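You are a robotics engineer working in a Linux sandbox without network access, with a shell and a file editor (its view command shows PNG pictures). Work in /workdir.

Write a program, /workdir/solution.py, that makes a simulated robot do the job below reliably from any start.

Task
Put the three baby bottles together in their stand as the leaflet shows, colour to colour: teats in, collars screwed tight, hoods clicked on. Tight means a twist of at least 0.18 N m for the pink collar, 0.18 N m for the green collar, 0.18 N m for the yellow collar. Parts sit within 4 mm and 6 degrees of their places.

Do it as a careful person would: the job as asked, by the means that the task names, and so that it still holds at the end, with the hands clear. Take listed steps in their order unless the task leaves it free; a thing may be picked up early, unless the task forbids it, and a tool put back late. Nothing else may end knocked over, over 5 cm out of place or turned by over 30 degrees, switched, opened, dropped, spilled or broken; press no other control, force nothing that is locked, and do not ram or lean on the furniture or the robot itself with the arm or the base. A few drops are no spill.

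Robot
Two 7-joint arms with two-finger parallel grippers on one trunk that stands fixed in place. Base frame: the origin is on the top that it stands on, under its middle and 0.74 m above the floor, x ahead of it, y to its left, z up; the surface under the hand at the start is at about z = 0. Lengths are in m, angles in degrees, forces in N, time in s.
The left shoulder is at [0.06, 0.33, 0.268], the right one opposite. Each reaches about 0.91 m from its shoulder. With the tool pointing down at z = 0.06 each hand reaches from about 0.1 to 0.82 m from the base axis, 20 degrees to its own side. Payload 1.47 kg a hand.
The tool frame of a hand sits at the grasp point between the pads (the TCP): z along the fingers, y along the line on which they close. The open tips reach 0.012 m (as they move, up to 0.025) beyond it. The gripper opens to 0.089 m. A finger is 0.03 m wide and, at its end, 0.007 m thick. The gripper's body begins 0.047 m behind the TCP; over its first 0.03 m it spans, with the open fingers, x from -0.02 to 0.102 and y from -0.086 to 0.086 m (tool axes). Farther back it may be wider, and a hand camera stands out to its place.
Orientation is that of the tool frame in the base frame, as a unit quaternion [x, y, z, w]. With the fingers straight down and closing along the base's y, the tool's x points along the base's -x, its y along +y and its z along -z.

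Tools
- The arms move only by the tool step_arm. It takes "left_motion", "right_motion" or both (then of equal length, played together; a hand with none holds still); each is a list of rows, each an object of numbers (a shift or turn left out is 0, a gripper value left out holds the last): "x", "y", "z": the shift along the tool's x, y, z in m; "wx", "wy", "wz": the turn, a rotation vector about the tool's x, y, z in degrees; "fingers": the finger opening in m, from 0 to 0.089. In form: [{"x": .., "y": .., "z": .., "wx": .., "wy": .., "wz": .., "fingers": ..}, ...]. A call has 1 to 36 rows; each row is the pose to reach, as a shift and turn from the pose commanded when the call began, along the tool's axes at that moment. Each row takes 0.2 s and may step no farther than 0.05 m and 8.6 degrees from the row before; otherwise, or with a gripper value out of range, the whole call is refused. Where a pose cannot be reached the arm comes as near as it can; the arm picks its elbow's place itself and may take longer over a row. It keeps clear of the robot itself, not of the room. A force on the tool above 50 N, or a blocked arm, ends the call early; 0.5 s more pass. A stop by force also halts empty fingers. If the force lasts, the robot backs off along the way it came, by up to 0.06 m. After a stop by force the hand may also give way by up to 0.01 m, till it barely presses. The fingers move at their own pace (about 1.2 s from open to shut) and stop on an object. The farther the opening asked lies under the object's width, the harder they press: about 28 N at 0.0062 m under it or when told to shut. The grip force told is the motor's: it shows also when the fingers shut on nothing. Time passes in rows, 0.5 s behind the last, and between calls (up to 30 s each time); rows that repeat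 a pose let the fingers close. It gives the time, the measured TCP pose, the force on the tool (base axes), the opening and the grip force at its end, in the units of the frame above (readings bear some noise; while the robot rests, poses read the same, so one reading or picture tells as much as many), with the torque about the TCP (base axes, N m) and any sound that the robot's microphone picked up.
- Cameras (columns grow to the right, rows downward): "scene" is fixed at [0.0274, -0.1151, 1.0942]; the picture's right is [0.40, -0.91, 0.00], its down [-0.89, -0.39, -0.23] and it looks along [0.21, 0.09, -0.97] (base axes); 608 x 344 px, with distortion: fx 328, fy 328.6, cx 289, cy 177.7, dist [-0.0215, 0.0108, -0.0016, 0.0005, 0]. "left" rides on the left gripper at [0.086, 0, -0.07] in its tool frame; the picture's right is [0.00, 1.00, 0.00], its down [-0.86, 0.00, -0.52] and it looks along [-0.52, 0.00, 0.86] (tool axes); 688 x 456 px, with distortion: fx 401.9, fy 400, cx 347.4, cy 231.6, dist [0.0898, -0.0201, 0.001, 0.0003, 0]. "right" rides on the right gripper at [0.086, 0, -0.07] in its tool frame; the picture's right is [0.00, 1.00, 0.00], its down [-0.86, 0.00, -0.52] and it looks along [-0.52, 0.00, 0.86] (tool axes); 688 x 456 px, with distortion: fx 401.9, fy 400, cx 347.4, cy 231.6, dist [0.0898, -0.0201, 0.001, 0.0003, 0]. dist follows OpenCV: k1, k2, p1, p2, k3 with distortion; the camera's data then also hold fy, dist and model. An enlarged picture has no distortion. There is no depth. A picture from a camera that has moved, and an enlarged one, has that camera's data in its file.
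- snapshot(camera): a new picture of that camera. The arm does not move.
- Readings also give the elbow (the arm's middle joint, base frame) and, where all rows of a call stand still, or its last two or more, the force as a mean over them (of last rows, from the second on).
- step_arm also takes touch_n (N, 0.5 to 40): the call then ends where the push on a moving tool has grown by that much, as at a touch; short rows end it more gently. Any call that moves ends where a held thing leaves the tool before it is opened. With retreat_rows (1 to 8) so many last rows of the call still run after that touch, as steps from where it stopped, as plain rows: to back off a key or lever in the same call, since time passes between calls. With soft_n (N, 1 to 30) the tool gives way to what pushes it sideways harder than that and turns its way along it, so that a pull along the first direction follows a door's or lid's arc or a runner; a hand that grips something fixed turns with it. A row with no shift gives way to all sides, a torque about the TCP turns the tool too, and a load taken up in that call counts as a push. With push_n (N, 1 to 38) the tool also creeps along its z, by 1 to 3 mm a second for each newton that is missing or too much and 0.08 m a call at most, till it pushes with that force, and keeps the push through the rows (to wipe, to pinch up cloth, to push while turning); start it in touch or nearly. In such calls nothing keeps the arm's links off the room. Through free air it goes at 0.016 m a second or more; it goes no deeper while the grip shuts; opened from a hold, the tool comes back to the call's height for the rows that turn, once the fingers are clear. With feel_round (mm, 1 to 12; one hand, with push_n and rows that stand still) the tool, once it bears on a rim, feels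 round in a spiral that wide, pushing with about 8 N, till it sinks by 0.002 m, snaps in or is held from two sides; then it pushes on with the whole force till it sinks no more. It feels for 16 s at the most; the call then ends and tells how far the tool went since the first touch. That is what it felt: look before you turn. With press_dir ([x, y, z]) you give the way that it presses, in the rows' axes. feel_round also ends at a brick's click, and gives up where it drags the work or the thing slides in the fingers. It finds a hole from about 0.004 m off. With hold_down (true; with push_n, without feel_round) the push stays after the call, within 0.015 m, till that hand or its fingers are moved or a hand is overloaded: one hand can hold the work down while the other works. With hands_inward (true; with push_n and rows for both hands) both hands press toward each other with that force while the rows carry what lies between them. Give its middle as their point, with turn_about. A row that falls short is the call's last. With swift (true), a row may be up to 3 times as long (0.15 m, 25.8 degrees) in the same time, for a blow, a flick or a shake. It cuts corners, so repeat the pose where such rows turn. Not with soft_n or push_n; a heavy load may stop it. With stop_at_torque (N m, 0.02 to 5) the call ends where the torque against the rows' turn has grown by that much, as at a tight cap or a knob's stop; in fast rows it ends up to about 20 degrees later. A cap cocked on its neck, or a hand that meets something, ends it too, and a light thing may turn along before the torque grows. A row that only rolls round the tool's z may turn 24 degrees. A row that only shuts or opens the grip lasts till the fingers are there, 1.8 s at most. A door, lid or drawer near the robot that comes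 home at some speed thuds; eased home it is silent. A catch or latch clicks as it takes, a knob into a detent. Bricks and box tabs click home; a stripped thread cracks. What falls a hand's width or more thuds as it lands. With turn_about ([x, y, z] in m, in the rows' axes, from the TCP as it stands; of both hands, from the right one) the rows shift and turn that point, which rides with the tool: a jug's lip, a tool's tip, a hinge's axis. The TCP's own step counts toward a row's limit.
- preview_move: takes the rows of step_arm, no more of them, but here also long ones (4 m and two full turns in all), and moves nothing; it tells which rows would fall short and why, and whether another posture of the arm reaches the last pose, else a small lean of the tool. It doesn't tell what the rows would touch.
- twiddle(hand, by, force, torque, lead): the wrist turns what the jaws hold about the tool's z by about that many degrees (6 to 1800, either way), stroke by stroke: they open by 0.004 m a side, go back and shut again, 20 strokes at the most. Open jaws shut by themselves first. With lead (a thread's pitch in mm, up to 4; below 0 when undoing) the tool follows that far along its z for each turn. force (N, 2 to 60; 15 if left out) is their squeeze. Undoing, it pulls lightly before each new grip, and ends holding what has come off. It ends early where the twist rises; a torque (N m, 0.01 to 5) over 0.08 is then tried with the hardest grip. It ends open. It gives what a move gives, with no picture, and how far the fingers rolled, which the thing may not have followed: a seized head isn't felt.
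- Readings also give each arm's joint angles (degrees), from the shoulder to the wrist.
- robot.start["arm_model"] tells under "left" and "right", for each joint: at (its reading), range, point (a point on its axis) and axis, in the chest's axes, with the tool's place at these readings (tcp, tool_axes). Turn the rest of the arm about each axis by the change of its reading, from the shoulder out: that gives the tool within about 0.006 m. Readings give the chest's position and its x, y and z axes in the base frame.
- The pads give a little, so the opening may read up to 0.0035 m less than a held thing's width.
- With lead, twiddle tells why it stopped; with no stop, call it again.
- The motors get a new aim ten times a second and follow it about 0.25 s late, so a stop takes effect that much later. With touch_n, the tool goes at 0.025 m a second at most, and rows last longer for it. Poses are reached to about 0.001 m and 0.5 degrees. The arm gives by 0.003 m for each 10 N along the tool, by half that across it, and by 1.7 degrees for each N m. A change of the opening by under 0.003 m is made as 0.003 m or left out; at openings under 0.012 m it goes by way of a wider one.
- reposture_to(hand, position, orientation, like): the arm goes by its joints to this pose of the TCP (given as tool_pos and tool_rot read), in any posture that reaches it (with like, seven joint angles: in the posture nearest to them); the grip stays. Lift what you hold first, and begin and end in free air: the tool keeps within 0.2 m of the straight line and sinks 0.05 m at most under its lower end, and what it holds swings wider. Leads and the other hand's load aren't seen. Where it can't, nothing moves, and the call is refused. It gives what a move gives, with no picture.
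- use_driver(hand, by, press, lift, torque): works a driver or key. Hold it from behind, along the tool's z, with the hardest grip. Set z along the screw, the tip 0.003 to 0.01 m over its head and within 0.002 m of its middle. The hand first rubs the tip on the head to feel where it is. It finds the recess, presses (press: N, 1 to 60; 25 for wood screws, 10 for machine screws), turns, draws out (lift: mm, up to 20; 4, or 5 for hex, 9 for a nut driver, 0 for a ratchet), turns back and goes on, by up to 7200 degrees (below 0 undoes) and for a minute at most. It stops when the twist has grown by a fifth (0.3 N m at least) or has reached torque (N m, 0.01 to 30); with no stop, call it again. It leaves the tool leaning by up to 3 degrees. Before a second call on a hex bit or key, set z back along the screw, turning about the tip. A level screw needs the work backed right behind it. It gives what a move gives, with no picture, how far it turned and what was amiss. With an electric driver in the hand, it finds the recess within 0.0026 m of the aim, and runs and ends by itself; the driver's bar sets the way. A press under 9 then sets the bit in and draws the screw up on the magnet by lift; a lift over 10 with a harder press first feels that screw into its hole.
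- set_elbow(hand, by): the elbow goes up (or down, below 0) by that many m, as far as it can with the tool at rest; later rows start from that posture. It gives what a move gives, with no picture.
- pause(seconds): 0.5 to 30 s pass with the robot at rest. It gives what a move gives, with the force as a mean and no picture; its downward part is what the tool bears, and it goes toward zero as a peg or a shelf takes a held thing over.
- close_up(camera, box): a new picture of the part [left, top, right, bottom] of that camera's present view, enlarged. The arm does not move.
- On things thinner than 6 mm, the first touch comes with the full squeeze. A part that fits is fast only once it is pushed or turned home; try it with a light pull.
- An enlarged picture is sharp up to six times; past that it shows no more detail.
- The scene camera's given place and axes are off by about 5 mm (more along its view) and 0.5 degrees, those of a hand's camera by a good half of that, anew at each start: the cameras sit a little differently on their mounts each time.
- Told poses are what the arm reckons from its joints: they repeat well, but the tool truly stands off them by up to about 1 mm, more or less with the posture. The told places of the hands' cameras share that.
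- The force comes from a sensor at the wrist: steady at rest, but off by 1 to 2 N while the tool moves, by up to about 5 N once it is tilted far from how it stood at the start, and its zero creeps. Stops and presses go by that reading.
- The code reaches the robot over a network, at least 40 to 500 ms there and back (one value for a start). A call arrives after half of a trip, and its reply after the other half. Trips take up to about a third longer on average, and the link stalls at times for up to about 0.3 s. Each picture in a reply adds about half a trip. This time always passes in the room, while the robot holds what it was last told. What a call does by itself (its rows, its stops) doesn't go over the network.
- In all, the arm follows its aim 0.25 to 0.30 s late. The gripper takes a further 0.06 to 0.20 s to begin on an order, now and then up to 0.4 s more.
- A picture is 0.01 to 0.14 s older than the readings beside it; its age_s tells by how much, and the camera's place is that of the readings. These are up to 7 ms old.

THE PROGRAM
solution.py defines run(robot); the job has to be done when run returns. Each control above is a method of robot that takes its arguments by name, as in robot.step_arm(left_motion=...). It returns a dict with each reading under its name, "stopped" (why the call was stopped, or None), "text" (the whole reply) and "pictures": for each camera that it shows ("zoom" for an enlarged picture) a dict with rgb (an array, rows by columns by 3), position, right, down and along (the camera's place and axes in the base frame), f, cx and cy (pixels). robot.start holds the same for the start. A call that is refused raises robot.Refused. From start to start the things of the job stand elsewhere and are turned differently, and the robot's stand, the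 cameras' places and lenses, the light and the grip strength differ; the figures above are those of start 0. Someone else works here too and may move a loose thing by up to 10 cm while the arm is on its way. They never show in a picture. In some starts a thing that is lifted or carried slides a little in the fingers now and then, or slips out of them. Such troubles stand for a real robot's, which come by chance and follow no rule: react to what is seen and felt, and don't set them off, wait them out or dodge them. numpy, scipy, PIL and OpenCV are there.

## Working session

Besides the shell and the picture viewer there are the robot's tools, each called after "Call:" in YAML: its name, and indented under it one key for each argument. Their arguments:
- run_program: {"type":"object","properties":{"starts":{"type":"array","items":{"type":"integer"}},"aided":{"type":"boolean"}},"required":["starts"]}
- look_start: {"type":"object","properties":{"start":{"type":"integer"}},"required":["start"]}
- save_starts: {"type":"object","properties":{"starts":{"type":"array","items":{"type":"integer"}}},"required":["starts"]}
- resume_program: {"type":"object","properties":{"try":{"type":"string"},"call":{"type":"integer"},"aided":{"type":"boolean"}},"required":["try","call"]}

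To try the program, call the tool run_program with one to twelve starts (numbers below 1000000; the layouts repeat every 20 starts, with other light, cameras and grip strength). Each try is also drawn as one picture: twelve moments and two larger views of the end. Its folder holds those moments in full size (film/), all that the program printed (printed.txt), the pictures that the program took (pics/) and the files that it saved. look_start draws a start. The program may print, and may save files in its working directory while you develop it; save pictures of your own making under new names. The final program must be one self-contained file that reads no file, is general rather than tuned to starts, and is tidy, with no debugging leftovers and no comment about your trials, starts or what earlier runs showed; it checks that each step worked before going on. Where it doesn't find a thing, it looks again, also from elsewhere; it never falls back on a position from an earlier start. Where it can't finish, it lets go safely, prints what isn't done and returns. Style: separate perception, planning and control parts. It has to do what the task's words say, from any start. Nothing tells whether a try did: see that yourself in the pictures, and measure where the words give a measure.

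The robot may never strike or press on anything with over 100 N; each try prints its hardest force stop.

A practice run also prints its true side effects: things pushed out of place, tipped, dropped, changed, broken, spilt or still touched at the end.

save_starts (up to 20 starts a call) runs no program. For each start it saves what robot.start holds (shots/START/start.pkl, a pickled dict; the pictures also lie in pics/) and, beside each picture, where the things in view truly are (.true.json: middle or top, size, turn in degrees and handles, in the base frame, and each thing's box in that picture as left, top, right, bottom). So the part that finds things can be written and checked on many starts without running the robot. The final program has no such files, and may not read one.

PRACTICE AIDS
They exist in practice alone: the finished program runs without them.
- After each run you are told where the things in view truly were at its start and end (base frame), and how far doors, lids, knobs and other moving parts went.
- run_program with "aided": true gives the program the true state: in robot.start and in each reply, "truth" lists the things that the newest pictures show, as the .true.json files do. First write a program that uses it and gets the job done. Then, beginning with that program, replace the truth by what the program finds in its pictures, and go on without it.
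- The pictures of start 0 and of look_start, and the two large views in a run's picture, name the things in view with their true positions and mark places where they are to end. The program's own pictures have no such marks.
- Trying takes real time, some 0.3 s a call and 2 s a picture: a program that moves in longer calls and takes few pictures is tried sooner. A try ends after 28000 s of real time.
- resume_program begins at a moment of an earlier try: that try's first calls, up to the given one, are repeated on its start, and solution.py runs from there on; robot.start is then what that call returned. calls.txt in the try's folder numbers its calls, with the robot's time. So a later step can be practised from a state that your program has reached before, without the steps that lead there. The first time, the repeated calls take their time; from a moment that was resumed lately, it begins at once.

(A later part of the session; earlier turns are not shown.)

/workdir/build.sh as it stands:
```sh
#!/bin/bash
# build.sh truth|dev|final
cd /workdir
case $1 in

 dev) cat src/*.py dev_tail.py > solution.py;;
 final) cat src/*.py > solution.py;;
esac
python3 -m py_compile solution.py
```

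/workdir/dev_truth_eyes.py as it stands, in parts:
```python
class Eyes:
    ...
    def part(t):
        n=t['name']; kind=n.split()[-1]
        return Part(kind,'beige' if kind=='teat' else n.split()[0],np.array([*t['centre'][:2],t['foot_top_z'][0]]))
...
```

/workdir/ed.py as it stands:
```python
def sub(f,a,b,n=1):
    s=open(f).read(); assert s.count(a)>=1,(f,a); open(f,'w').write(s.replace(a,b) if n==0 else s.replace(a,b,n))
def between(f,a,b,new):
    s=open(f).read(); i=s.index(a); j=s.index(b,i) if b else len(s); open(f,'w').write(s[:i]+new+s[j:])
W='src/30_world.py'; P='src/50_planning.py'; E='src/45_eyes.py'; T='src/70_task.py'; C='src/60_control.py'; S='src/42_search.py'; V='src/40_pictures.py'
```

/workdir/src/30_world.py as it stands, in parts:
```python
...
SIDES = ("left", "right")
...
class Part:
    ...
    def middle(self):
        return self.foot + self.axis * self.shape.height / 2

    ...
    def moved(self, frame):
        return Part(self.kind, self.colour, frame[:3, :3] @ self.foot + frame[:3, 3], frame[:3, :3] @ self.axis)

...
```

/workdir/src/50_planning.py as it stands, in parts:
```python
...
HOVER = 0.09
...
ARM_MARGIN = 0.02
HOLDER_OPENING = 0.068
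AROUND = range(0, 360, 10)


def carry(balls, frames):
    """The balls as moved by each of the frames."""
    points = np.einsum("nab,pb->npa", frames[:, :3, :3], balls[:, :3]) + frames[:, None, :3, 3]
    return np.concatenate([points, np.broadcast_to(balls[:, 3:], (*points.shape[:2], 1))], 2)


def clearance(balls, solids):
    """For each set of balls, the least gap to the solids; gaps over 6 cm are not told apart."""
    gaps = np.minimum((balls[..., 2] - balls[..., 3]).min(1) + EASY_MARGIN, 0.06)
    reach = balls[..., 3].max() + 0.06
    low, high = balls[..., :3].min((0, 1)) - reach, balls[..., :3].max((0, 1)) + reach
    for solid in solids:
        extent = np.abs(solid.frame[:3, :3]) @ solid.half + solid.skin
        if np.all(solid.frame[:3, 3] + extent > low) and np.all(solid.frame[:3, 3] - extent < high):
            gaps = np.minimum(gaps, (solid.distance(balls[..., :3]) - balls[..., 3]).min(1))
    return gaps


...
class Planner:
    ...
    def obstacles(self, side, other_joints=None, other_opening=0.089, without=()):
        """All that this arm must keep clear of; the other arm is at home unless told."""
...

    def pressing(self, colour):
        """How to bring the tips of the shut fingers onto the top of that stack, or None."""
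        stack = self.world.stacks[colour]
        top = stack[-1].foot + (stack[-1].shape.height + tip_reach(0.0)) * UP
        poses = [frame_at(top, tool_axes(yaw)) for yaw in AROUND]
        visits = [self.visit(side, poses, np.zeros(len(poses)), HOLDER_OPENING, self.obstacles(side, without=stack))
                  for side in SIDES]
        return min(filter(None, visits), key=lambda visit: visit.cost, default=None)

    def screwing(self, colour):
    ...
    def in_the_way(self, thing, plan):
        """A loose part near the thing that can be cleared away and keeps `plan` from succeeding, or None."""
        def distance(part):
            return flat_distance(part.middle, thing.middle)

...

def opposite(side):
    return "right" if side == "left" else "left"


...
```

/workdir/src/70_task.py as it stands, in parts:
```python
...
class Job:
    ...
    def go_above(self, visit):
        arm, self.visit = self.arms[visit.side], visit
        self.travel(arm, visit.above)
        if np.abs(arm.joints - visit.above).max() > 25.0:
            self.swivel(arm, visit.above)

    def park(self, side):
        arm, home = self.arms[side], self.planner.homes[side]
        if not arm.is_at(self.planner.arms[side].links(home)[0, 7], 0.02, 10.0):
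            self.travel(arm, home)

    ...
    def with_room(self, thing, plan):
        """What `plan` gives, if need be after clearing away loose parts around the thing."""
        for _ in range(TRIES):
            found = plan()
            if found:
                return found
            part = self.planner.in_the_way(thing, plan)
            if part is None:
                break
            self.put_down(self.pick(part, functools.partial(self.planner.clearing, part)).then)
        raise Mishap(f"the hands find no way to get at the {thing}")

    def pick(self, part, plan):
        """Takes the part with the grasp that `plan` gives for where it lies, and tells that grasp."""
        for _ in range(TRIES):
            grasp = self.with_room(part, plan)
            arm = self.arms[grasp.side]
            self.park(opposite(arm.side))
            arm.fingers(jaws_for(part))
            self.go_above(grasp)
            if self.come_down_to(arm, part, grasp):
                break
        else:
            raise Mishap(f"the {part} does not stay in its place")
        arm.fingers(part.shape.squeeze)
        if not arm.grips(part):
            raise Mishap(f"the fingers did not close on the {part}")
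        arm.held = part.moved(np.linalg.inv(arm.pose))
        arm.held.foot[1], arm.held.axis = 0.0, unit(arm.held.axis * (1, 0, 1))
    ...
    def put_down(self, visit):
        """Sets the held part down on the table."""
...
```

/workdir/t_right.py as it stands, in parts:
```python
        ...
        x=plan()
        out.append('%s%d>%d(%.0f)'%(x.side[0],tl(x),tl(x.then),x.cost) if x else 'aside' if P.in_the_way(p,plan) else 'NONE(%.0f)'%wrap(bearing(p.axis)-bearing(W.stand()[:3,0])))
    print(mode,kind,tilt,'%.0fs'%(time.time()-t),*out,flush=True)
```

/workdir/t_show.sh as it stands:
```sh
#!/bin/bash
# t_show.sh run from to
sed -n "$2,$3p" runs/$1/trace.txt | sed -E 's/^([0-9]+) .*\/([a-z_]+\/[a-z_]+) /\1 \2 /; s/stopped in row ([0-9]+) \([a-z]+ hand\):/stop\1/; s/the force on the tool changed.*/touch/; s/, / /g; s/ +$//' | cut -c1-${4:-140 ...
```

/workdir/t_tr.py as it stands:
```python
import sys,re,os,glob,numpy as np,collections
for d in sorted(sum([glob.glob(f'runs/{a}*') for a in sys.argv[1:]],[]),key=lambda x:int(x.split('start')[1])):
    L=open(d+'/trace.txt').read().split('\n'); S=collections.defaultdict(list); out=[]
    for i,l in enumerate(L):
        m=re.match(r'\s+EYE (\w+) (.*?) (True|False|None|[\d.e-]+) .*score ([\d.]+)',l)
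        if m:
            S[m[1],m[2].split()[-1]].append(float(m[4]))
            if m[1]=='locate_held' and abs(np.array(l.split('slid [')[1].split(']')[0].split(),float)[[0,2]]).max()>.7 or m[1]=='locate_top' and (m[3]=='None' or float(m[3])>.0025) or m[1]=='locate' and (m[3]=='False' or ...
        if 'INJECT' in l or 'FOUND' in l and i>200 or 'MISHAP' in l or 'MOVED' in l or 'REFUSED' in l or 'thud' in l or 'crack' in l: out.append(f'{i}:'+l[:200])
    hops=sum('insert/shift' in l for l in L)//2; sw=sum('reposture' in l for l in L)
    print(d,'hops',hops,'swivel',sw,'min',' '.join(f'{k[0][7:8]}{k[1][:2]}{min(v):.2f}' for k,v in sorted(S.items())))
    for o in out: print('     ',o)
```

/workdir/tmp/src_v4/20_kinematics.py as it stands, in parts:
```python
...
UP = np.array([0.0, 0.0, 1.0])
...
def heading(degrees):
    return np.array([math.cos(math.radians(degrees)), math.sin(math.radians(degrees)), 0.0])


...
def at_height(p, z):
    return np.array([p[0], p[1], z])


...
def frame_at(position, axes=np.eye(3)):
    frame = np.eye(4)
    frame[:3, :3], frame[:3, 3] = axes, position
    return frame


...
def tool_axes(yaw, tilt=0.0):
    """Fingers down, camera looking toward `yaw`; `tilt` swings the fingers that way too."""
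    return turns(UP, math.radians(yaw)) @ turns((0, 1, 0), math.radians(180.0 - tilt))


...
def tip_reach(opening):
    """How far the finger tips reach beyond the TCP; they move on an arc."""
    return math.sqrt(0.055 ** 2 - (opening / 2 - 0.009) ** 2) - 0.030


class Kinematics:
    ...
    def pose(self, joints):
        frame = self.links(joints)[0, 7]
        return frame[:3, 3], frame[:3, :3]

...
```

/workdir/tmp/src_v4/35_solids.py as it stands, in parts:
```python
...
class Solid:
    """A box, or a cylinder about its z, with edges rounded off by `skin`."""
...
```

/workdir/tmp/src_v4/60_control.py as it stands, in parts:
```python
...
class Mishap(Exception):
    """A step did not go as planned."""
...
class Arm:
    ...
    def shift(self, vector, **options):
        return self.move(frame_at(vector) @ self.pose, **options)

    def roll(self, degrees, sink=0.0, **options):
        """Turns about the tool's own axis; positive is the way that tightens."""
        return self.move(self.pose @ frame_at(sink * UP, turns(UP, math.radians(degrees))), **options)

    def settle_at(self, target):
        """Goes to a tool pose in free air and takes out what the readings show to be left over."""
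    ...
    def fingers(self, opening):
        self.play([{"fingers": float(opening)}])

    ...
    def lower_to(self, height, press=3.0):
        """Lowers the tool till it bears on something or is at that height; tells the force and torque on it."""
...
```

Call:
run_program:
  starts: [18,5,7,11]
  aided: true

```text
start 18: the program ran to its end; ended at 1832 s after 1031 calls; force stops 0; side effects: none; picture: runs/038_start18/film.png
truly, at the start (base frame, m): bottle stand middle [0.474, -0.029, 0.02], turned -178.0 degrees; pink baby bottle middle [0.25, 0.301, 0.056], turned -96.0 degrees; teat middle [0.411, 0.221, 0.019], turned -100.0 degrees; green baby bottle middle [0.143, 0.243, 0.056], turned -108.0 degrees; teat middle [0.374, 0.316, 0.019], turned 176.0 degrees; yellow baby bottle middle [0.238, 0.107, 0.056], turned -148.0 degrees; teat middle [0.315, 0.145, 0.019], turned -60.0 degrees; pink collar middle [0.244, 0.002, 0.009], turned -42.0 degrees; pink hood middle [0.316, -0.441, 0.023], turned -178.0 degrees; green collar middle [0.368, -0.238, 0.009], turned 93.0 degrees; green hood middle [0.558, -0.485, 0.023], turned -138.0 degrees; yellow collar middle [0.525, -0.258, 0.009], turned -137.0 degrees; yellow hood middle [0.465, -0.133, 0.023], turned 25.0 degrees; leaflet middle [0.73, -0.015, 0.133], turned -91.0 degrees
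truly, at the end (base frame, m): bottle stand middle [0.474, -0.029, 0.02], turned -178.0 degrees; pink baby bottle middle [0.564, -0.026, 0.064], turned 166.0 degrees; teat middle [0.563, -0.025, 0.135], turned -74.0 degrees; green baby bottle middle [0.474, -0.029, 0.064], turned -110.0 degrees; teat middle [0.384, -0.032, 0.135], turned 115.0 degrees; yellow baby bottle middle [0.385, -0.032, 0.064], turned -137.0 degrees; teat middle [0.473, -0.029, 0.135], turned -59.0 degrees; pink collar middle [0.564, -0.026, 0.117], turned 76.0 degrees; pink hood middle [0.564, -0.026, 0.141], turned -141.0 degrees; green collar middle [0.474, -0.029, 0.117], turned -100.0 degrees; green hood middle [0.474, -0.029, 0.141], turned -74.0 degrees; yellow collar middle [0.385, -0.032, 0.117], turned 6.0 degrees; yellow hood middle [0.385, -0.032, 0.141], turned 48.0 degrees; leaflet middle [0.73, -0.015, 0.133], turned -91.0 degrees
Trouble: the pink bottle slipped out of the fingers.
Trouble: the teat slipped out of the fingers.
Trouble: the teat slipped out of the fingers.
The pink collar is tight: 0.38 N m after 574 degrees.
The green collar is tight: 0.50 N m after 574 degrees.
Trouble: the yellow collar is not where it was.
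Trouble: the yellow collar slipped out of the fingers.
The yellow collar is tight: 0.42 N m after 573 degrees.
Trouble: the pink hood slipped out of the fingers.
All three bottles are put together.

start 5: the program ran to its end; ended at 1747 s after 892 calls; force stops 0; side effects: none; picture: runs/038_start5/film.png
truly, at the start (base frame, m): bottle stand middle [0.444, 0.024, 0.02], turned -8.0 degrees; pink baby bottle middle [0.338, 0.42, 0.056], turned 4.0 degrees; teat middle [0.153, 0.208, 0.019], turned 95.0 degrees; green baby bottle middle [0.326, 0.313, 0.056], turned -167.0 degrees; teat middle [0.253, 0.035, 0.019], turned 126.0 degrees; yellow baby bottle middle [0.635, 0.333, 0.056], turned 104.0 degrees; teat middle [0.23, 0.28, 0.019], turned 133.0 degrees; pink collar middle [0.35, -0.211, 0.009], turned 113.0 degrees; pink hood middle [0.267, -0.102, 0.023], turned -49.0 degrees; green collar middle [0.457, -0.31, 0.009], turned -112.0 degrees; green hood middle [0.354, 0.149, 0.023], turned 49.0 degrees; yellow collar middle [0.214, -0.252, 0.009], turned -108.0 degrees; yellow hood middle [0.139, 0.039, 0.023], turned -18.0 degrees
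truly, at the end (base frame, m): bottle stand middle [0.445, 0.024, 0.02], turned -8.0 degrees; pink baby bottle middle [0.355, 0.036, 0.064], turned -45.0 degrees; teat middle [0.534, 0.012, 0.135], turned 115.0 degrees; green baby bottle middle [0.444, 0.024, 0.064], turned 153.0 degrees; teat middle [0.355, 0.035, 0.135], turned 106.0 degrees; yellow baby bottle middle [0.534, 0.013, 0.064], turned 74.0 degrees; teat middle [0.444, 0.025, 0.135], turned -176.0 degrees; pink collar middle [0.355, 0.036, 0.117], turned -74.0 degrees; pink hood middle [0.355, 0.036, 0.141], turned 117.0 degrees; green collar middle [0.444, 0.024, 0.117], turned 51.0 degrees; green hood middle [0.444, 0.024, 0.141], turned 42.0 degrees; yellow collar middle [0.534, 0.013, 0.117], turned -41.0 degrees; yellow hood middle [0.534, 0.013, 0.141], turned 152.0 degrees; leaflet middle [0.744, 0.054, 0.133], turned -90.0 degrees
Trouble: the pink bottle slipped out of the fingers.
Trouble: the teat slipped out of the fingers.
Trouble: the teat slipped out of the fingers.
Trouble: the pink collar slipped out of the fingers.
The pink collar is tight: 0.46 N m after 571 degrees.
The green collar is tight: 0.51 N m after 599 degrees.
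The yellow collar is tight: 0.48 N m after 593 degrees.
Trouble: the pink hood slipped out of the fingers.
All three bottles are put together.

start 7: the program ran to its end; ended at 1359 s after 819 calls; force stops 0; side effects: none; picture: runs/038_start7/film.png
truly, at the start (base frame, m): bottle stand middle [0.408, 0.152, 0.02], turned -91.0 degrees; pink baby bottle middle [0.567, 0.386, 0.056], turned -120.0 degrees; teat middle [0.38, 0.39, 0.019], turned -136.0 degrees; green baby bottle middle [0.461, 0.397, 0.056], turned -52.0 degrees; teat middle [0.568, 0.298, 0.019], turned -160.0 degrees; yellow baby bottle middle [0.266, 0.06, 0.056], turned 160.0 degrees; teat middle [0.299, 0.473, 0.019], turned -109.0 degrees; pink collar middle [0.251, -0.044, 0.009], turned 42.0 degrees; pink hood middle [0.315, 0.176, 0.023], turned -21.0 degrees; green collar middle [0.461, -0.078, 0.009], turned -11.0 degrees; green hood middle [0.378, -0.169, 0.023], turned -120.0 degrees; yellow collar middle [0.35, -0.249, 0.009], turned 73.0 degrees; yellow hood middle [0.561, 0.003, 0.023], turned 128.0 degrees; leaflet middle [0.739, 0.094, 0.133], turned -88.0 degrees
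truly, at the end (base frame, m): bottle stand middle [0.408, 0.152, 0.02], turned -91.0 degrees; pink baby bottle middle [0.409, 0.242, 0.064], turned -139.0 degrees; teat middle [0.408, 0.152, 0.135], turned -138.0 degrees; green baby bottle middle [0.408, 0.152, 0.064], turned 125.0 degrees; yellow baby bottle middle [0.407, 0.062, 0.064], turned 159.0 degrees; teat middle [0.407, 0.062, 0.135], turned 180.0 degrees; pink collar middle [0.409, 0.242, 0.117], turned -116.0 degrees; pink hood middle [0.409, 0.242, 0.141], turned -162.0 degrees; green collar middle [0.408, 0.152, 0.117], turned 144.0 degrees; green hood middle [0.408, 0.152, 0.141], turned 50.0 degrees; yellow collar middle [0.407, 0.062, 0.117], turned -124.0 degrees; yellow hood middle [0.407, 0.062, 0.141], turned 117.0 degrees; leaflet middle [0.739, 0.094, 0.133], turned -88.0 degrees
Trouble: the green bottle slipped out of the fingers.
Trouble: the teat slipped out of the fingers.
The pink collar is tight: 0.34 N m after 577 degrees.
The green collar is tight: 0.58 N m after 578 degrees.
The yellow collar is tight: 0.34 N m after 584 degrees.
Trouble: the green hood slipped out of the fingers.
All three bottles are put together.

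start 11: the program ran to its end; ended at 1091 s after 593 calls; force stops 0; side effects: none; picture: runs/038_start11/film.png
truly, at the start (base frame, m): bottle stand middle [0.478, -0.144, 0.02], turned -180.0 degrees; pink baby bottle middle [0.442, 0.052, 0.056], turned 80.0 degrees; teat middle [0.551, 0.082, 0.019], turned 33.0 degrees; green baby bottle middle [0.335, 0.366, 0.056], turned 120.0 degrees; teat middle [0.25, -0.229, 0.019], turned 47.0 degrees; yellow baby bottle middle [0.222, -0.089, 0.056], turned -98.0 degrees; teat middle [0.33, 0.126, 0.019], turned 112.0 degrees; pink collar middle [0.393, -0.318, 0.009], turned 89.0 degrees; pink hood middle [0.406, -0.046, 0.023], turned -151.0 degrees; green collar middle [0.473, -0.377, 0.009], turned -3.0 degrees; green hood middle [0.302, -0.451, 0.023], turned 23.0 degrees; yellow hood middle [0.518, -0.264, 0.023], turned -174.0 degrees; leaflet middle [0.742, -0.052, 0.133], turned -89.0 degrees
truly, at the end (base frame, m): bottle stand middle [0.478, -0.145, 0.02], turned -180.0 degrees; pink baby bottle middle [0.569, -0.145, 0.064], turned 103.0 degrees; green baby bottle middle [0.478, -0.145, 0.064], turned 70.0 degrees; teat middle [0.25, -0.229, 0.019], turned 47.0 degrees; yellow baby bottle middle [0.389, -0.145, 0.064], turned -128.0 degrees; teat middle [0.33, 0.126, 0.019], turned 112.0 degrees; pink collar middle [0.393, -0.318, 0.009], turned 89.0 degrees; pink hood middle [0.406, -0.046, 0.023], turned -151.0 degrees; green collar middle [0.473, -0.377, 0.009], turned -3.0 degrees; green hood middle [0.302, -0.451, 0.023], turned 23.0 degrees; yellow collar middle [0.15, 0.026, 0.009], turned 87.0 degrees; yellow hood middle [0.518, -0.264, 0.023], turned -174.0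 degrees
Trouble: the pink bottle slipped out of the fingers.
Trouble: the teat slipped out of the fingers.
Trouble: the hands find no way to get at the teat.
Trouble: the hands find no way to get at the teat.
Trouble: the hands find no way to get at the teat.
Trouble: the hands find no way to get at the teat.
Trouble: the hands find no way to get at the teat.
Trouble: the hands find no way to get at the teat.
Trouble: the hands find no way to get at the teat.
Trouble: the hands find no way to get at the teat.
Trouble: the hands find no way to get at the teat.
Still to do: fit the pink teat, fit the green teat, fit the yellow teat, fit the pink collar, fasten the pink collar, fit the green collar, fasten the green collar, fit the yellow collar, fasten the yellow collar, fit the pink hood, fasten the pink hood, fit the green hood, fasten the green hood, fit the yellow hood, fasten the yellow hood.
```

```bash
cd /workdir; python3 t_tr.py 038 | grep -v "MOVED\|thud" | cut -c1-170 | awk '!s[substr($0,12)]++' | head -90; grep -h CANDS runs/038_start11/trace.txt | cut -c1-260 | head -4
```

```text
runs/038_start5 hops 0 swivel 32 min bo0.77 co0.90 ho0.49 te0.59 hbo0.78 hco0.85 hho0.84 hte0.49 tbo0.66 tco0.76 tcu0.85 tho0.77 tte0.80
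      79:   INJECT pink bottle tilt 40 [0.437 0.098 0.191]
      83:   MISHAP ('the pink bottle slipped out of the fingers',)
      269: locate_held yellow bottle None slid [-0.3 -0.1  1.7] ax [ 0.004  0.    -1.   ] score 0.78  err [-0.1 -0.3] z 0.0951/0.097 tilt 0
      295:   MISHAP ('the teat slipped out of the fingers',)
      329:   FOUND [('teat', [0.252, 0.034, 0.0], [-0.0, -0.0, 1.0])] unseen []
      350:   INJECT teat tilt -41 [0.282 0.026 0.198]
      416:   FOUND [('teat', [0.325, 0.112, -0.0], [0.0, -0.0, 1.0])] unseen []
      529:   INJECT pink collar tilt -14 [ 0.362 -0.145  0.186]
      532:   MISHAP ('the pink collar slipped out of the fingers',)
      567:   FOUND [('pink collar', [0.328, -0.188, 0.0], [0.0, 0.0, 1.0])] unseen []
      902:   INJECT pink hood tilt 36 [ 0.299 -0.042  0.196]
      905:   MISHAP ('the pink hood slipped out of the fingers',)
      941:   FOUND [('pink hood', [0.24, -0.105, 0.044], [0.0, 0.0, -1.0])] unseen []
      1002:   FOUND [('pink hood', [0.215, -0.143, 0.029], [-0.55, 0.81, -0.17])] unseen []
      1063:   FOUND [('pink hood', [0.199, -0.124, 0.0], [-0.0, -0.0, 1.0])] unseen []
      1108: locate green hood True moved 5.1 score 0.93  err [0.1 0.4] z -0.0000/0.000 tilt 0
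runs/038_start7 hops 1 swivel 28 min bo0.73 co0.88 ho0.77 te0.87 hbo0.77 hco0.86 hho0.90 hte0.41 tbo0.73 tco0.80 tcu0.87 tho0.76 tte0.81
      103:   INJECT green bottle tilt -26 [0.428 0.369 0.175]
      106:   MISHAP ('the green bottle slipped out of the fingers',)
      203:   FOUND [] unseen []
      227: locate_held green bottle None slid [-0.7 -0.1  1.6] ax [ 0.001  0.    -1.   ] score 0.77  err [-1.5  1. ] z 0.0955/0.097 tilt 0
      294:   INJECT teat tilt -12 [0.382 0.373 0.123]
      331:   FOUND [('teat', [0.254, 0.363, 0.0], [-0.0, 0.0, 1.0])] unseen []
      383: locate_held teat None slid [-0.4  0.  -1.5] ax [-0.209  0.    -0.978] score 0.41  err [-0.8 -0.9] z 0.2074/0.206 tilt 0
      869:   INJECT green hood tilt 38 [ 0.437 -0.079  0.205]
      872:   MISHAP ('the green hood slipped out of the fingers',)
      908:   FOUND [('green hood', [0.405, -0.195, 0.024], [-0.62, 0.78, -0.0])] unseen []
      970:   FOUND [('green hood', [0.404, -0.182, -0.0], [0.0, -0.0, 1.0])] unseen []
      1034: locate_held yellow hood None slid [-0.6  0.1 -0.8] ax [ 0.03  0.   -1.  ] score 0.90  err [-0.7 -0. ] z 0.2092/0.209 tilt 0
runs/038_start11 hops 1 swivel 2 min bo0.68 te0.84 hbo0.74 tbo0.64 tcu0.84
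      79:   INJECT pink bottle tilt -31 [ 0.522 -0.139  0.179]
      131: locate pink bottle True moved 4.3 score 0.68  err [-0.7  4.9] z -0.0000/-0.009 tilt 90
      327: locate_held yellow bottle None slid [ 0.2  0.  -0.8] ax [-0.013  0.    -1.   ] score 0.86  err [-1.2 -0.7] z 0.0986/0.098 tilt 0
      354:   INJECT teat tilt -37 [ 0.562 -0.061  0.205]
      391:   FOUND [('teat', [0.508, -0.108, 0.018], [0.93, -0.02, -0.36])] unseen []
      392:   MISHAP ('the hands find no way to get at the teat',)
runs/038_start18 hops 2 swivel 18 min bo0.58 co0.09 ho0.86 te0.57 hbo0.78 hco0.90 hho0.85 hte0.52 tbo0.73 tco0.78 tcu0.88 tho0.83 tte0.81
      77:   INJECT pink bottle tilt -17 [0.32  0.261 0.212]
      251: locate pink bottle True moved 5.8 score 0.85  err [0.2 0.2] z -0.0000/0.000 tilt 0
      266: locate_held pink bottle None slid [-1.  -0.1  2.7] ax [ 0.01  0.   -1.  ] score 0.78  err [-0.6 -0.4] z 0.0938/0.097 tilt 0
      368:   INJECT teat tilt 22 [0.446 0.206 0.177]
      405:   FOUND [('teat', [0.446, 0.163, 0.018], [0.58, -0.73, -0.36])] unseen []
      464:   FOUND [('teat', [0.438, 0.193, -0.0], [-0.0, 0.0, 1.0])] unseen []
      542:381 _tr/travel/_sw/sweep l [0.4242, 0.1247, 0.2216] y151 F [-0.3, 0.2, -0.1] T 0.02 o 0.0168 0.1  stopped in row 11 (left hand): the held thing left the tool; t
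      578:   FOUND [('teat', [0.488, 0.222, -0.0], [-0.0, 0.0, 1.0])] unseen []
      811: locate yellow collar False moved 0.0 score 0.09  err [38. 72.] z -0.0000/0.000 tilt 0
      812:   MISHAP ('the yellow collar is not where it was',)
      846:   FOUND [('yellow collar', [0.487, -0.331, 0.0], [-0.0, 0.0, 1.0])] unseen []
      866:   INJECT yellow collar tilt 44 [ 0.495 -0.208  0.191]
      869:   MISHAP ('the yellow collar slipped out of the fingers',)
      932:   FOUND [('yellow collar', [0.605, -0.173, 0.017], [-0.0, -0.0, -1.0])] unseen []
      992:   FOUND [('yellow collar', [0.552, -0.272, 0.0], [-0.0, 0.0, 1.0])] unseen []
      1104:811 _tr/travel/_sw/sweep r [0.3693, -0.419, 0.2021] y167 F [1.1, -1.1, 0.1] T 0.01 o 0.03 1.8  stopped in row 5 (right hand): the held thing left the tool; the
      1109:   INJECT pink hood tilt -35 [ 0.35  -0.415  0.194]
      1111:   MISHAP ('the pink hood slipped out of the fingers',)
      1146:   FOUND [('pink hood', [0.385, -0.168, 0.044], [-0.0, 0.0, -1.0])] unseen []
      1209:   FOUND [('pink hood', [0.364, -0.241, 0.024], [0.5, -0.86, 0.01])] unseen []
      1270:   FOUND [('pink hood', [0.378, -0.259, -0.0], [0.0, -0.0, 1.0])] unseen []
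   CANDS [('0.80', 'bottle', [0.472, -0.045], 90), ('0.77', 'bottle', [0.472, -0.045], 92), ('0.57', 'bottle', [-0.007, 0.72], 90), ('0.54', 'bottle', [0.058, 0.719], 90), ('0.54', 'bottle', [-0.006, 0.719], 90), ('0.51', 'bottle', [0.056, 0.72], 91), ('0.47',
   CANDS [('0.87', 'bottle', [0.425, 0.072], 90), ('0.83', 'bottle', [0.425, 0.072], 91), ('0.57', 'bottle', [-0.007, 0.72], 90), ('0.56', 'bottle', [0.057, 0.719], 90), ('0.54', 'bottle', [-0.005, 0.719], 92), ('0.52', 'bottle', [0.057, 0.72], 91), ('0.46', '
   CANDS []
   CANDS [('0.87', 'teat', [0.525, -0.108], 111), ('0.84', 'teat', [0.524, -0.107], 111), ('0.63', 'teat', [0.488, -0.186], 0), ('0.60', 'teat', [0.489, -0.187], 2), ('0.60', 'teat', [0.519, -0.109], 0), ('0.58', 'teat', [0.777, 0.195], 111), ('0.55', 'teat', 
```

```bash
cd /workdir; python3 - <<'EOF'
from ed import *
sub(P,"    def pressing(self, colour):",'''    def raking(self, part):
        """How to set the shut fingers on a hemmed-in part, and the drag that brings it into the open."""
        solids = {side: self.obstacles(side, without=[part]) for side in SIDES}
        balls = np.concatenate([solid.balls() for solid in Solid.around(part)])
        drags = np.array([RAKE * heading(yaw) for yaw in AROUND])
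        gaps = [clearance(carry(balls, np.array([frame_at(share * drag + 0.05 * UP * 0) for drag in drags])),
                          solids["left"]) for share in (0.3, 0.6, 1.0)]
        drag = drags[np.sum(gaps, 0).argmax()]
        top = at_height(part.middle, 2 * part.middle[2] - part.lowest)
        poses, costs = [], []
        for tilt, yaw in itertools.product((0, -20, 20, -40, 40, -55), AROUND):
            axes = tool_axes(yaw, tilt)
            poses.append(frame_at(top - axes @ (0.015 * np.sign(tilt), 0.0, tip_reach(0.0)), axes))
            costs.append(abs(tilt) / 40.0)
        visits = [self.visit(side, poses, costs, 0.0, around + [solid.moved(frame_at(-drag)) for solid in around])
                  for side, around in solids.items()]
        return cheapest(visits), drag

    def pressing(self, colour):''')
sub(P,"        return min(filter(None, visits), key=lambda visit: visit.cost, default=None)\n","        return cheapest(visits)\n")
sub(P,"def opposite(side):",'''def cheapest(visits):
    return min(filter(None, visits), key=lambda visit: visit.cost, default=None)


def opposite(side):''')
sub(P,"HOLDER_OPENING = 0.068\n","HOLDER_OPENING = 0.068\nRAKE = 0.05\n")
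sub(P,'''        balls = np.concatenate([solid.balls() for solid in Solid.around(part)])
        drags = np.array([RAKE * heading(yaw) for yaw in AROUND])
        gaps = [clearance(carry(balls, np.array([frame_at(share * drag + 0.05 * UP * 0) for drag in drags])),
                          solids["left"]) for share in (0.3, 0.6, 1.0)]
        drag = drags[np.sum(gaps, 0).argmax()]
''','''        drags = np.array([RAKE * heading(yaw) for yaw in AROUND])
        swept = np.linspace(0.25, 1.0, 4)[:, None, None, None] * drags[:, None] + points_on(part)
        drag = drags[np.min([solid.distance(swept).min(2) for solid in solids["left"]], 0).sum(0).argmax()]
''')
sub(P,"def clearance(balls, solids):",'''def points_on(part):
    return np.concatenate([solid.balls()[:, :3] for solid in Solid.around(part)])


def clearance(balls, solids):''')
sub(T,'''            part = self.planner.in_the_way(thing, plan)
            if part is None:
                break
            self.put_down(self.pick(part, functools.partial(self.planner.clearing, part)).then)
        raise Mishap(f"the hands find no way to get at the {thing}")
''','''            part = self.planner.in_the_way(thing, plan)
            if part is None:
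                break
            self.put_down(self.pick(part, functools.partial(self.planner.clearing, part)).then)
        if thing in self.world.loose:
            self.rake(thing)
        raise Mishap(f"the hands had no room at the {thing}")

    def rake(self, part):
        """Draws a part that cannot be gripped where it lies into the open, under the tips of the shut fingers."""
        visit, drag = self.planner.raking(part)
        if visit:
            arm = self.arms[visit.side]
            self.park(opposite(arm.side))
            arm.fingers(0.0)
            self.go_above(visit)
            arm.settle_at(frame_at(0.015 * UP) @ visit.pose)
            arm.lower_to(max(visit.pose[2, 3] - 0.012, visit.pose[2, 3] - part.middle[2]))
            arm.wipe(drag)
            arm.shift(HOVER * UP)
            self.world.loose.remove(part)
''')
sub(C,"    def roll(self, degrees",'''    def wipe(self, vector):
        """Shifts along the table while pressing down lightly."""
        self.shift(vector, pace=0.004, push_n=3.0, press_dir=(self.pose[:3, :3].T @ -UP).tolist())

    def roll(self, degrees''')
EOF
sed -i "s/else 'NONE(%.0f)'%wrap/else 'rake%d'%tl(P.raking(p)[0]) if P.raking(p)[0] else 'NONE(%.0f)'%wrap/" t_right.py
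export OMP_NUM_THREADS=1 OPENBLAS_NUM_THREADS=1; (timeout 560 python3 t_right.py 1 stand > tmp/o1.txt 2>&1 &  timeout 560 python3 t_right.py 1 touch > tmp/o2.txt 2>&1; wait); cat tmp/o1.txt tmp/o2.txt | grep "rake\|NONE\|Err\|line"
./build.sh dev; ./t_show.sh 038_start11 354 360 100
```

```text
stand bottle 90 18s rake0 l-50>40(2) l20>-70(0) l0>0(5) l20>20(0) l10>-80(2) l20>-70(0) l0>0(3)
stand teat 111 23s rake-20 aside r-60>30(1) r30>-60(0) l-20>-20(2) r30>-60(3) rake0 l40>40(0)
stand hood 100 28s rake0 rake0 r-60>30(6) l20>20(2) l30>-60(5) r20>20(1) rake20 rake0
stand collar 90 38s rake0 rake0 rake0 rake-20 rake0 rake0 rake0 rake-20
touch teat 111 35s l-60>30(2) aside aside rake-20 l-60>30(3) l-60>30(1) rake0 aside
245 _sw/move r [0.5726 -0.0543 0.2354] y-151 F [-0.5 0.4 -0.8] T 0.01 o 0.0205 9.2    ['right hand o
   INJECT teat tilt -37 [ 0.562 -0.061  0.205]
246 _sw/fingers r [0.5729 -0.0546 0.2352] y-151 F [-0.64 0.29 -0.56] T 0.01 o 0.04 0.0   thud thud
   MISHAP ('the teat slipped out of the fingers',)
   TRAVEL [ 30.  40.  15.  78. -10.  63.   5.] goal [20. 13.  0. 98. -0. 68. -0.] got [ 27.  63.   9
247 shift/move l [0.3238 0.4801 0.381] y-150 F [0.03 0.29 -0.93] T 0.0 o 0.0657 0.0
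248 clear_hands/fingers l [0.3238 0.4801 0.381] y-150 F [0.07 0.29 -0.9] T 0.0 o 0.0883 0.1
```

Call:
resume_program:
  try: "runs/038_start11"
  call: 247
  aided: true

```text
start 11: the program ran to its end; ended at 2088 s after 788 calls; force stops 0; side effects: none; picture: runs/039_start11/film.png
truly, at the start (base frame, m): bottle stand middle [0.478, -0.144, 0.02], turned -180.0 degrees; pink baby bottle middle [0.442, 0.052, 0.056], turned 80.0 degrees; teat middle [0.551, 0.082, 0.019], turned 33.0 degrees; green baby bottle middle [0.335, 0.366, 0.056], turned 120.0 degrees; teat middle [0.25, -0.229, 0.019], turned 47.0 degrees; yellow baby bottle middle [0.222, -0.089, 0.056], turned -98.0 degrees; teat middle [0.33, 0.126, 0.019], turned 112.0 degrees; pink collar middle [0.393, -0.318, 0.009], turned 89.0 degrees; pink hood middle [0.406, -0.046, 0.023], turned -151.0 degrees; green collar middle [0.473, -0.377, 0.009], turned -3.0 degrees; green hood middle [0.302, -0.451, 0.023], turned 23.0 degrees; yellow hood middle [0.518, -0.264, 0.023], turned -174.0 degrees; leaflet middle [0.742, -0.052, 0.133], turned -89.0 degrees
truly, at the end (base frame, m): bottle stand middle [0.477, -0.144, 0.02], turned 180.0 degrees; pink baby bottle middle [0.567, -0.144, 0.064], turned 103.0 degrees; teat middle [0.567, -0.144, 0.135], turned 132.0 degrees; green baby bottle middle [0.476, -0.144, 0.064], turned 69.0 degrees; teat middle [0.477, -0.144, 0.135], turned 66.0 degrees; yellow baby bottle middle [0.386, -0.143, 0.064], turned -141.0 degrees; teat middle [0.386, -0.144, 0.135], turned 81.0 degrees; pink collar middle [0.567, -0.144, 0.117], turned -125.0 degrees; pink hood middle [0.567, -0.144, 0.141], turned 150.0 degrees; green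 collar middle [0.476, -0.144, 0.117], turned 171.0 degrees; green hood middle [0.476, -0.144, 0.141], turned 73.0 degrees; yellow collar middle [0.386, -0.143, 0.117], turned -140.0 degrees; yellow hood middle [0.386, -0.143, 0.141], turned -132.0 degrees; leaflet middle [0.742, -0.052, 0.133], turned -89.0 degrees
Trouble: the hands had no room at the teat.
Trouble: the hands had no room at the teat.
The pink collar is tight: 0.39 N m after 599 degrees.
The green collar is tight: 0.38 N m after 579 degrees.
The yellow collar is tight: 0.48 N m after 578 degrees.
All three bottles are put together.
```

```bash
cd /workdir; grep -n "rake\|wipe\|FOUND\|MISHAP" runs/039_start11/trace.txt | grep -v "travel" | sed -E 's/ [a-z_\/]*\/([a-z_]+\/[a-z_]+) / \1 /' | cut -c1-250 | head -50
```

```text
31:   FOUND [('teat', [0.328, 0.125, 0.0], [0.0, -0.0, 1.0]), ('teat', [0.249, -0.226, -0.0], [0.0, 0.0, 1.0]), ('teat', [0.486, -0.183, 0.0], [-0.0, 0.0, 1.0]), ('yellow collar', [0.15, 0.027, -0.0], [-0.0, -0.0, 1.0]), ('green collar', [0.472, -0.3
61:   FOUND [('teat', [0.507, -0.106, 0.018], [0.93, -0.03, -0.36])] unseen [('bottle', ['pink', 'green', 'yellow'])]
86:55 rake/fingers r [0.3208, -0.4803, 0.3795] y150 F [-0.18, 0.37, -0.57] T -0.01 o 0.0 22.0    
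89:57 settle_at/move r [0.5249, -0.1034, 0.0663] y-90 F [-0.6, 0.5, 0.5] T 0.08 o 0.0 22.1    
90:58 lower_to/rest r [0.5248, -0.1033, 0.0664] y-90 F [-0.49, 0.63, 0.29] T 0.07 o 0.0 21.7    
91:59 shift/move r [0.5252, -0.1031, 0.062] y-90 F [-0.3, 0.4, -0.1] T 0.03 o 0.0 21.7  stopped in row 3 (right hand): the force on the tool changed by as much as was asked; the commanded pose now l  
92:60 shift/move r [0.5251, -0.103, 0.0622] y-90 F [-0.46, 0.38, 0.09] T 0.05 o 0.0 22.0    
93:61 shift/move r [0.5252, -0.1032, 0.0619] y-90 F [-0.3, 0.9, -0.1] T 0.06 o 0.0 22.1  stopped in row 2 (right hand): the force on the tool changed by as much as was asked; the commanded pose now l  
94:62 shift/move r [0.5248, -0.1027, 0.0613] y-90 F [-0.61, 0.73, 1.12] T 0.04 o 0.0 21.8    
95:63 shift/move r [0.525, -0.1027, 0.0612] y-90 F [-0.2, 0.5, 0.4] T 0.05 o 0.0 22.4  stopped in row 3 (right hand): the force on the tool changed by as much as was asked; the commanded pose now l  
96:64 shift/move r [0.5252, -0.1029, 0.0606] y-90 F [0.28, 0.7, 1.83] T -0.02 o 0.0 22.1    
97:65 shift/move r [0.5248, -0.0533, 0.0487] y-90 F [-0.6, 1.0, 0.2] T 0.07 o 0.0 22.2    
98:66 shift/move r [0.5245, -0.0528, 0.1388] y-90 F [-0.6, 0.5, -0.5] T 0.06 o 0.0 21.3    
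99:   MISHAP ('the hands had no room at the teat',)
134:   FOUND [('teat', [0.509, -0.076, 0.018], [0.91, -0.2, -0.36])] unseen []
135:90 rake/fingers r [0.2898, -0.491, 0.3801] y145 F [-0.3, 0.23, -0.36] T -0.01 o 0.0 19.7    
138:92 settle_at/move r [0.5251, -0.0854, 0.0663] y-100 F [-0.5, 0.6, -0.4] T 0.04 o 0.0 20.2    
139:93 lower_to/rest r [0.525, -0.0855, 0.0664] y-100 F [-0.52, 0.52, -0.38] T 0.03 o 0.0 20.1    
140:94 shift/move r [0.5256, -0.0866, 0.0538] y-100 F [-0.6, 0.4, -0.4] T 0.02 o 0.0 20.5  stopped in row 6 (right hand): the force on the tool changed by as much as was asked; the commanded pose now l  
141:95 shift/move r [0.5258, -0.0854, 0.0535] y-100 F [0.2, 0.08, 1.04] T 0.02 o 0.0 20.0    
142:96 shift/move r [0.5251, -0.035, 0.0495] y-100 F [-0.4, 1.1, 1.7] T 0.04 o 0.0 21.0    
143:97 shift/move r [0.5251, -0.0356, 0.1396] y-100 F [-0.6, 0.6, -0.6] T 0.04 o 0.0 20.2    
144:   MISHAP ('the hands had no room at the teat',)
207:   FOUND [('teat', [0.515, -0.053, 0.018], [0.91, -0.2, -0.36])] unseen []
268:   FOUND [('teat', [0.543, 0.073, 0.018], [-0.93, 0.01, -0.36])] unseen []
329:   FOUND [('teat', [0.53, 0.068, -0.0], [-0.0, 0.0, 1.0])] unseen []
```

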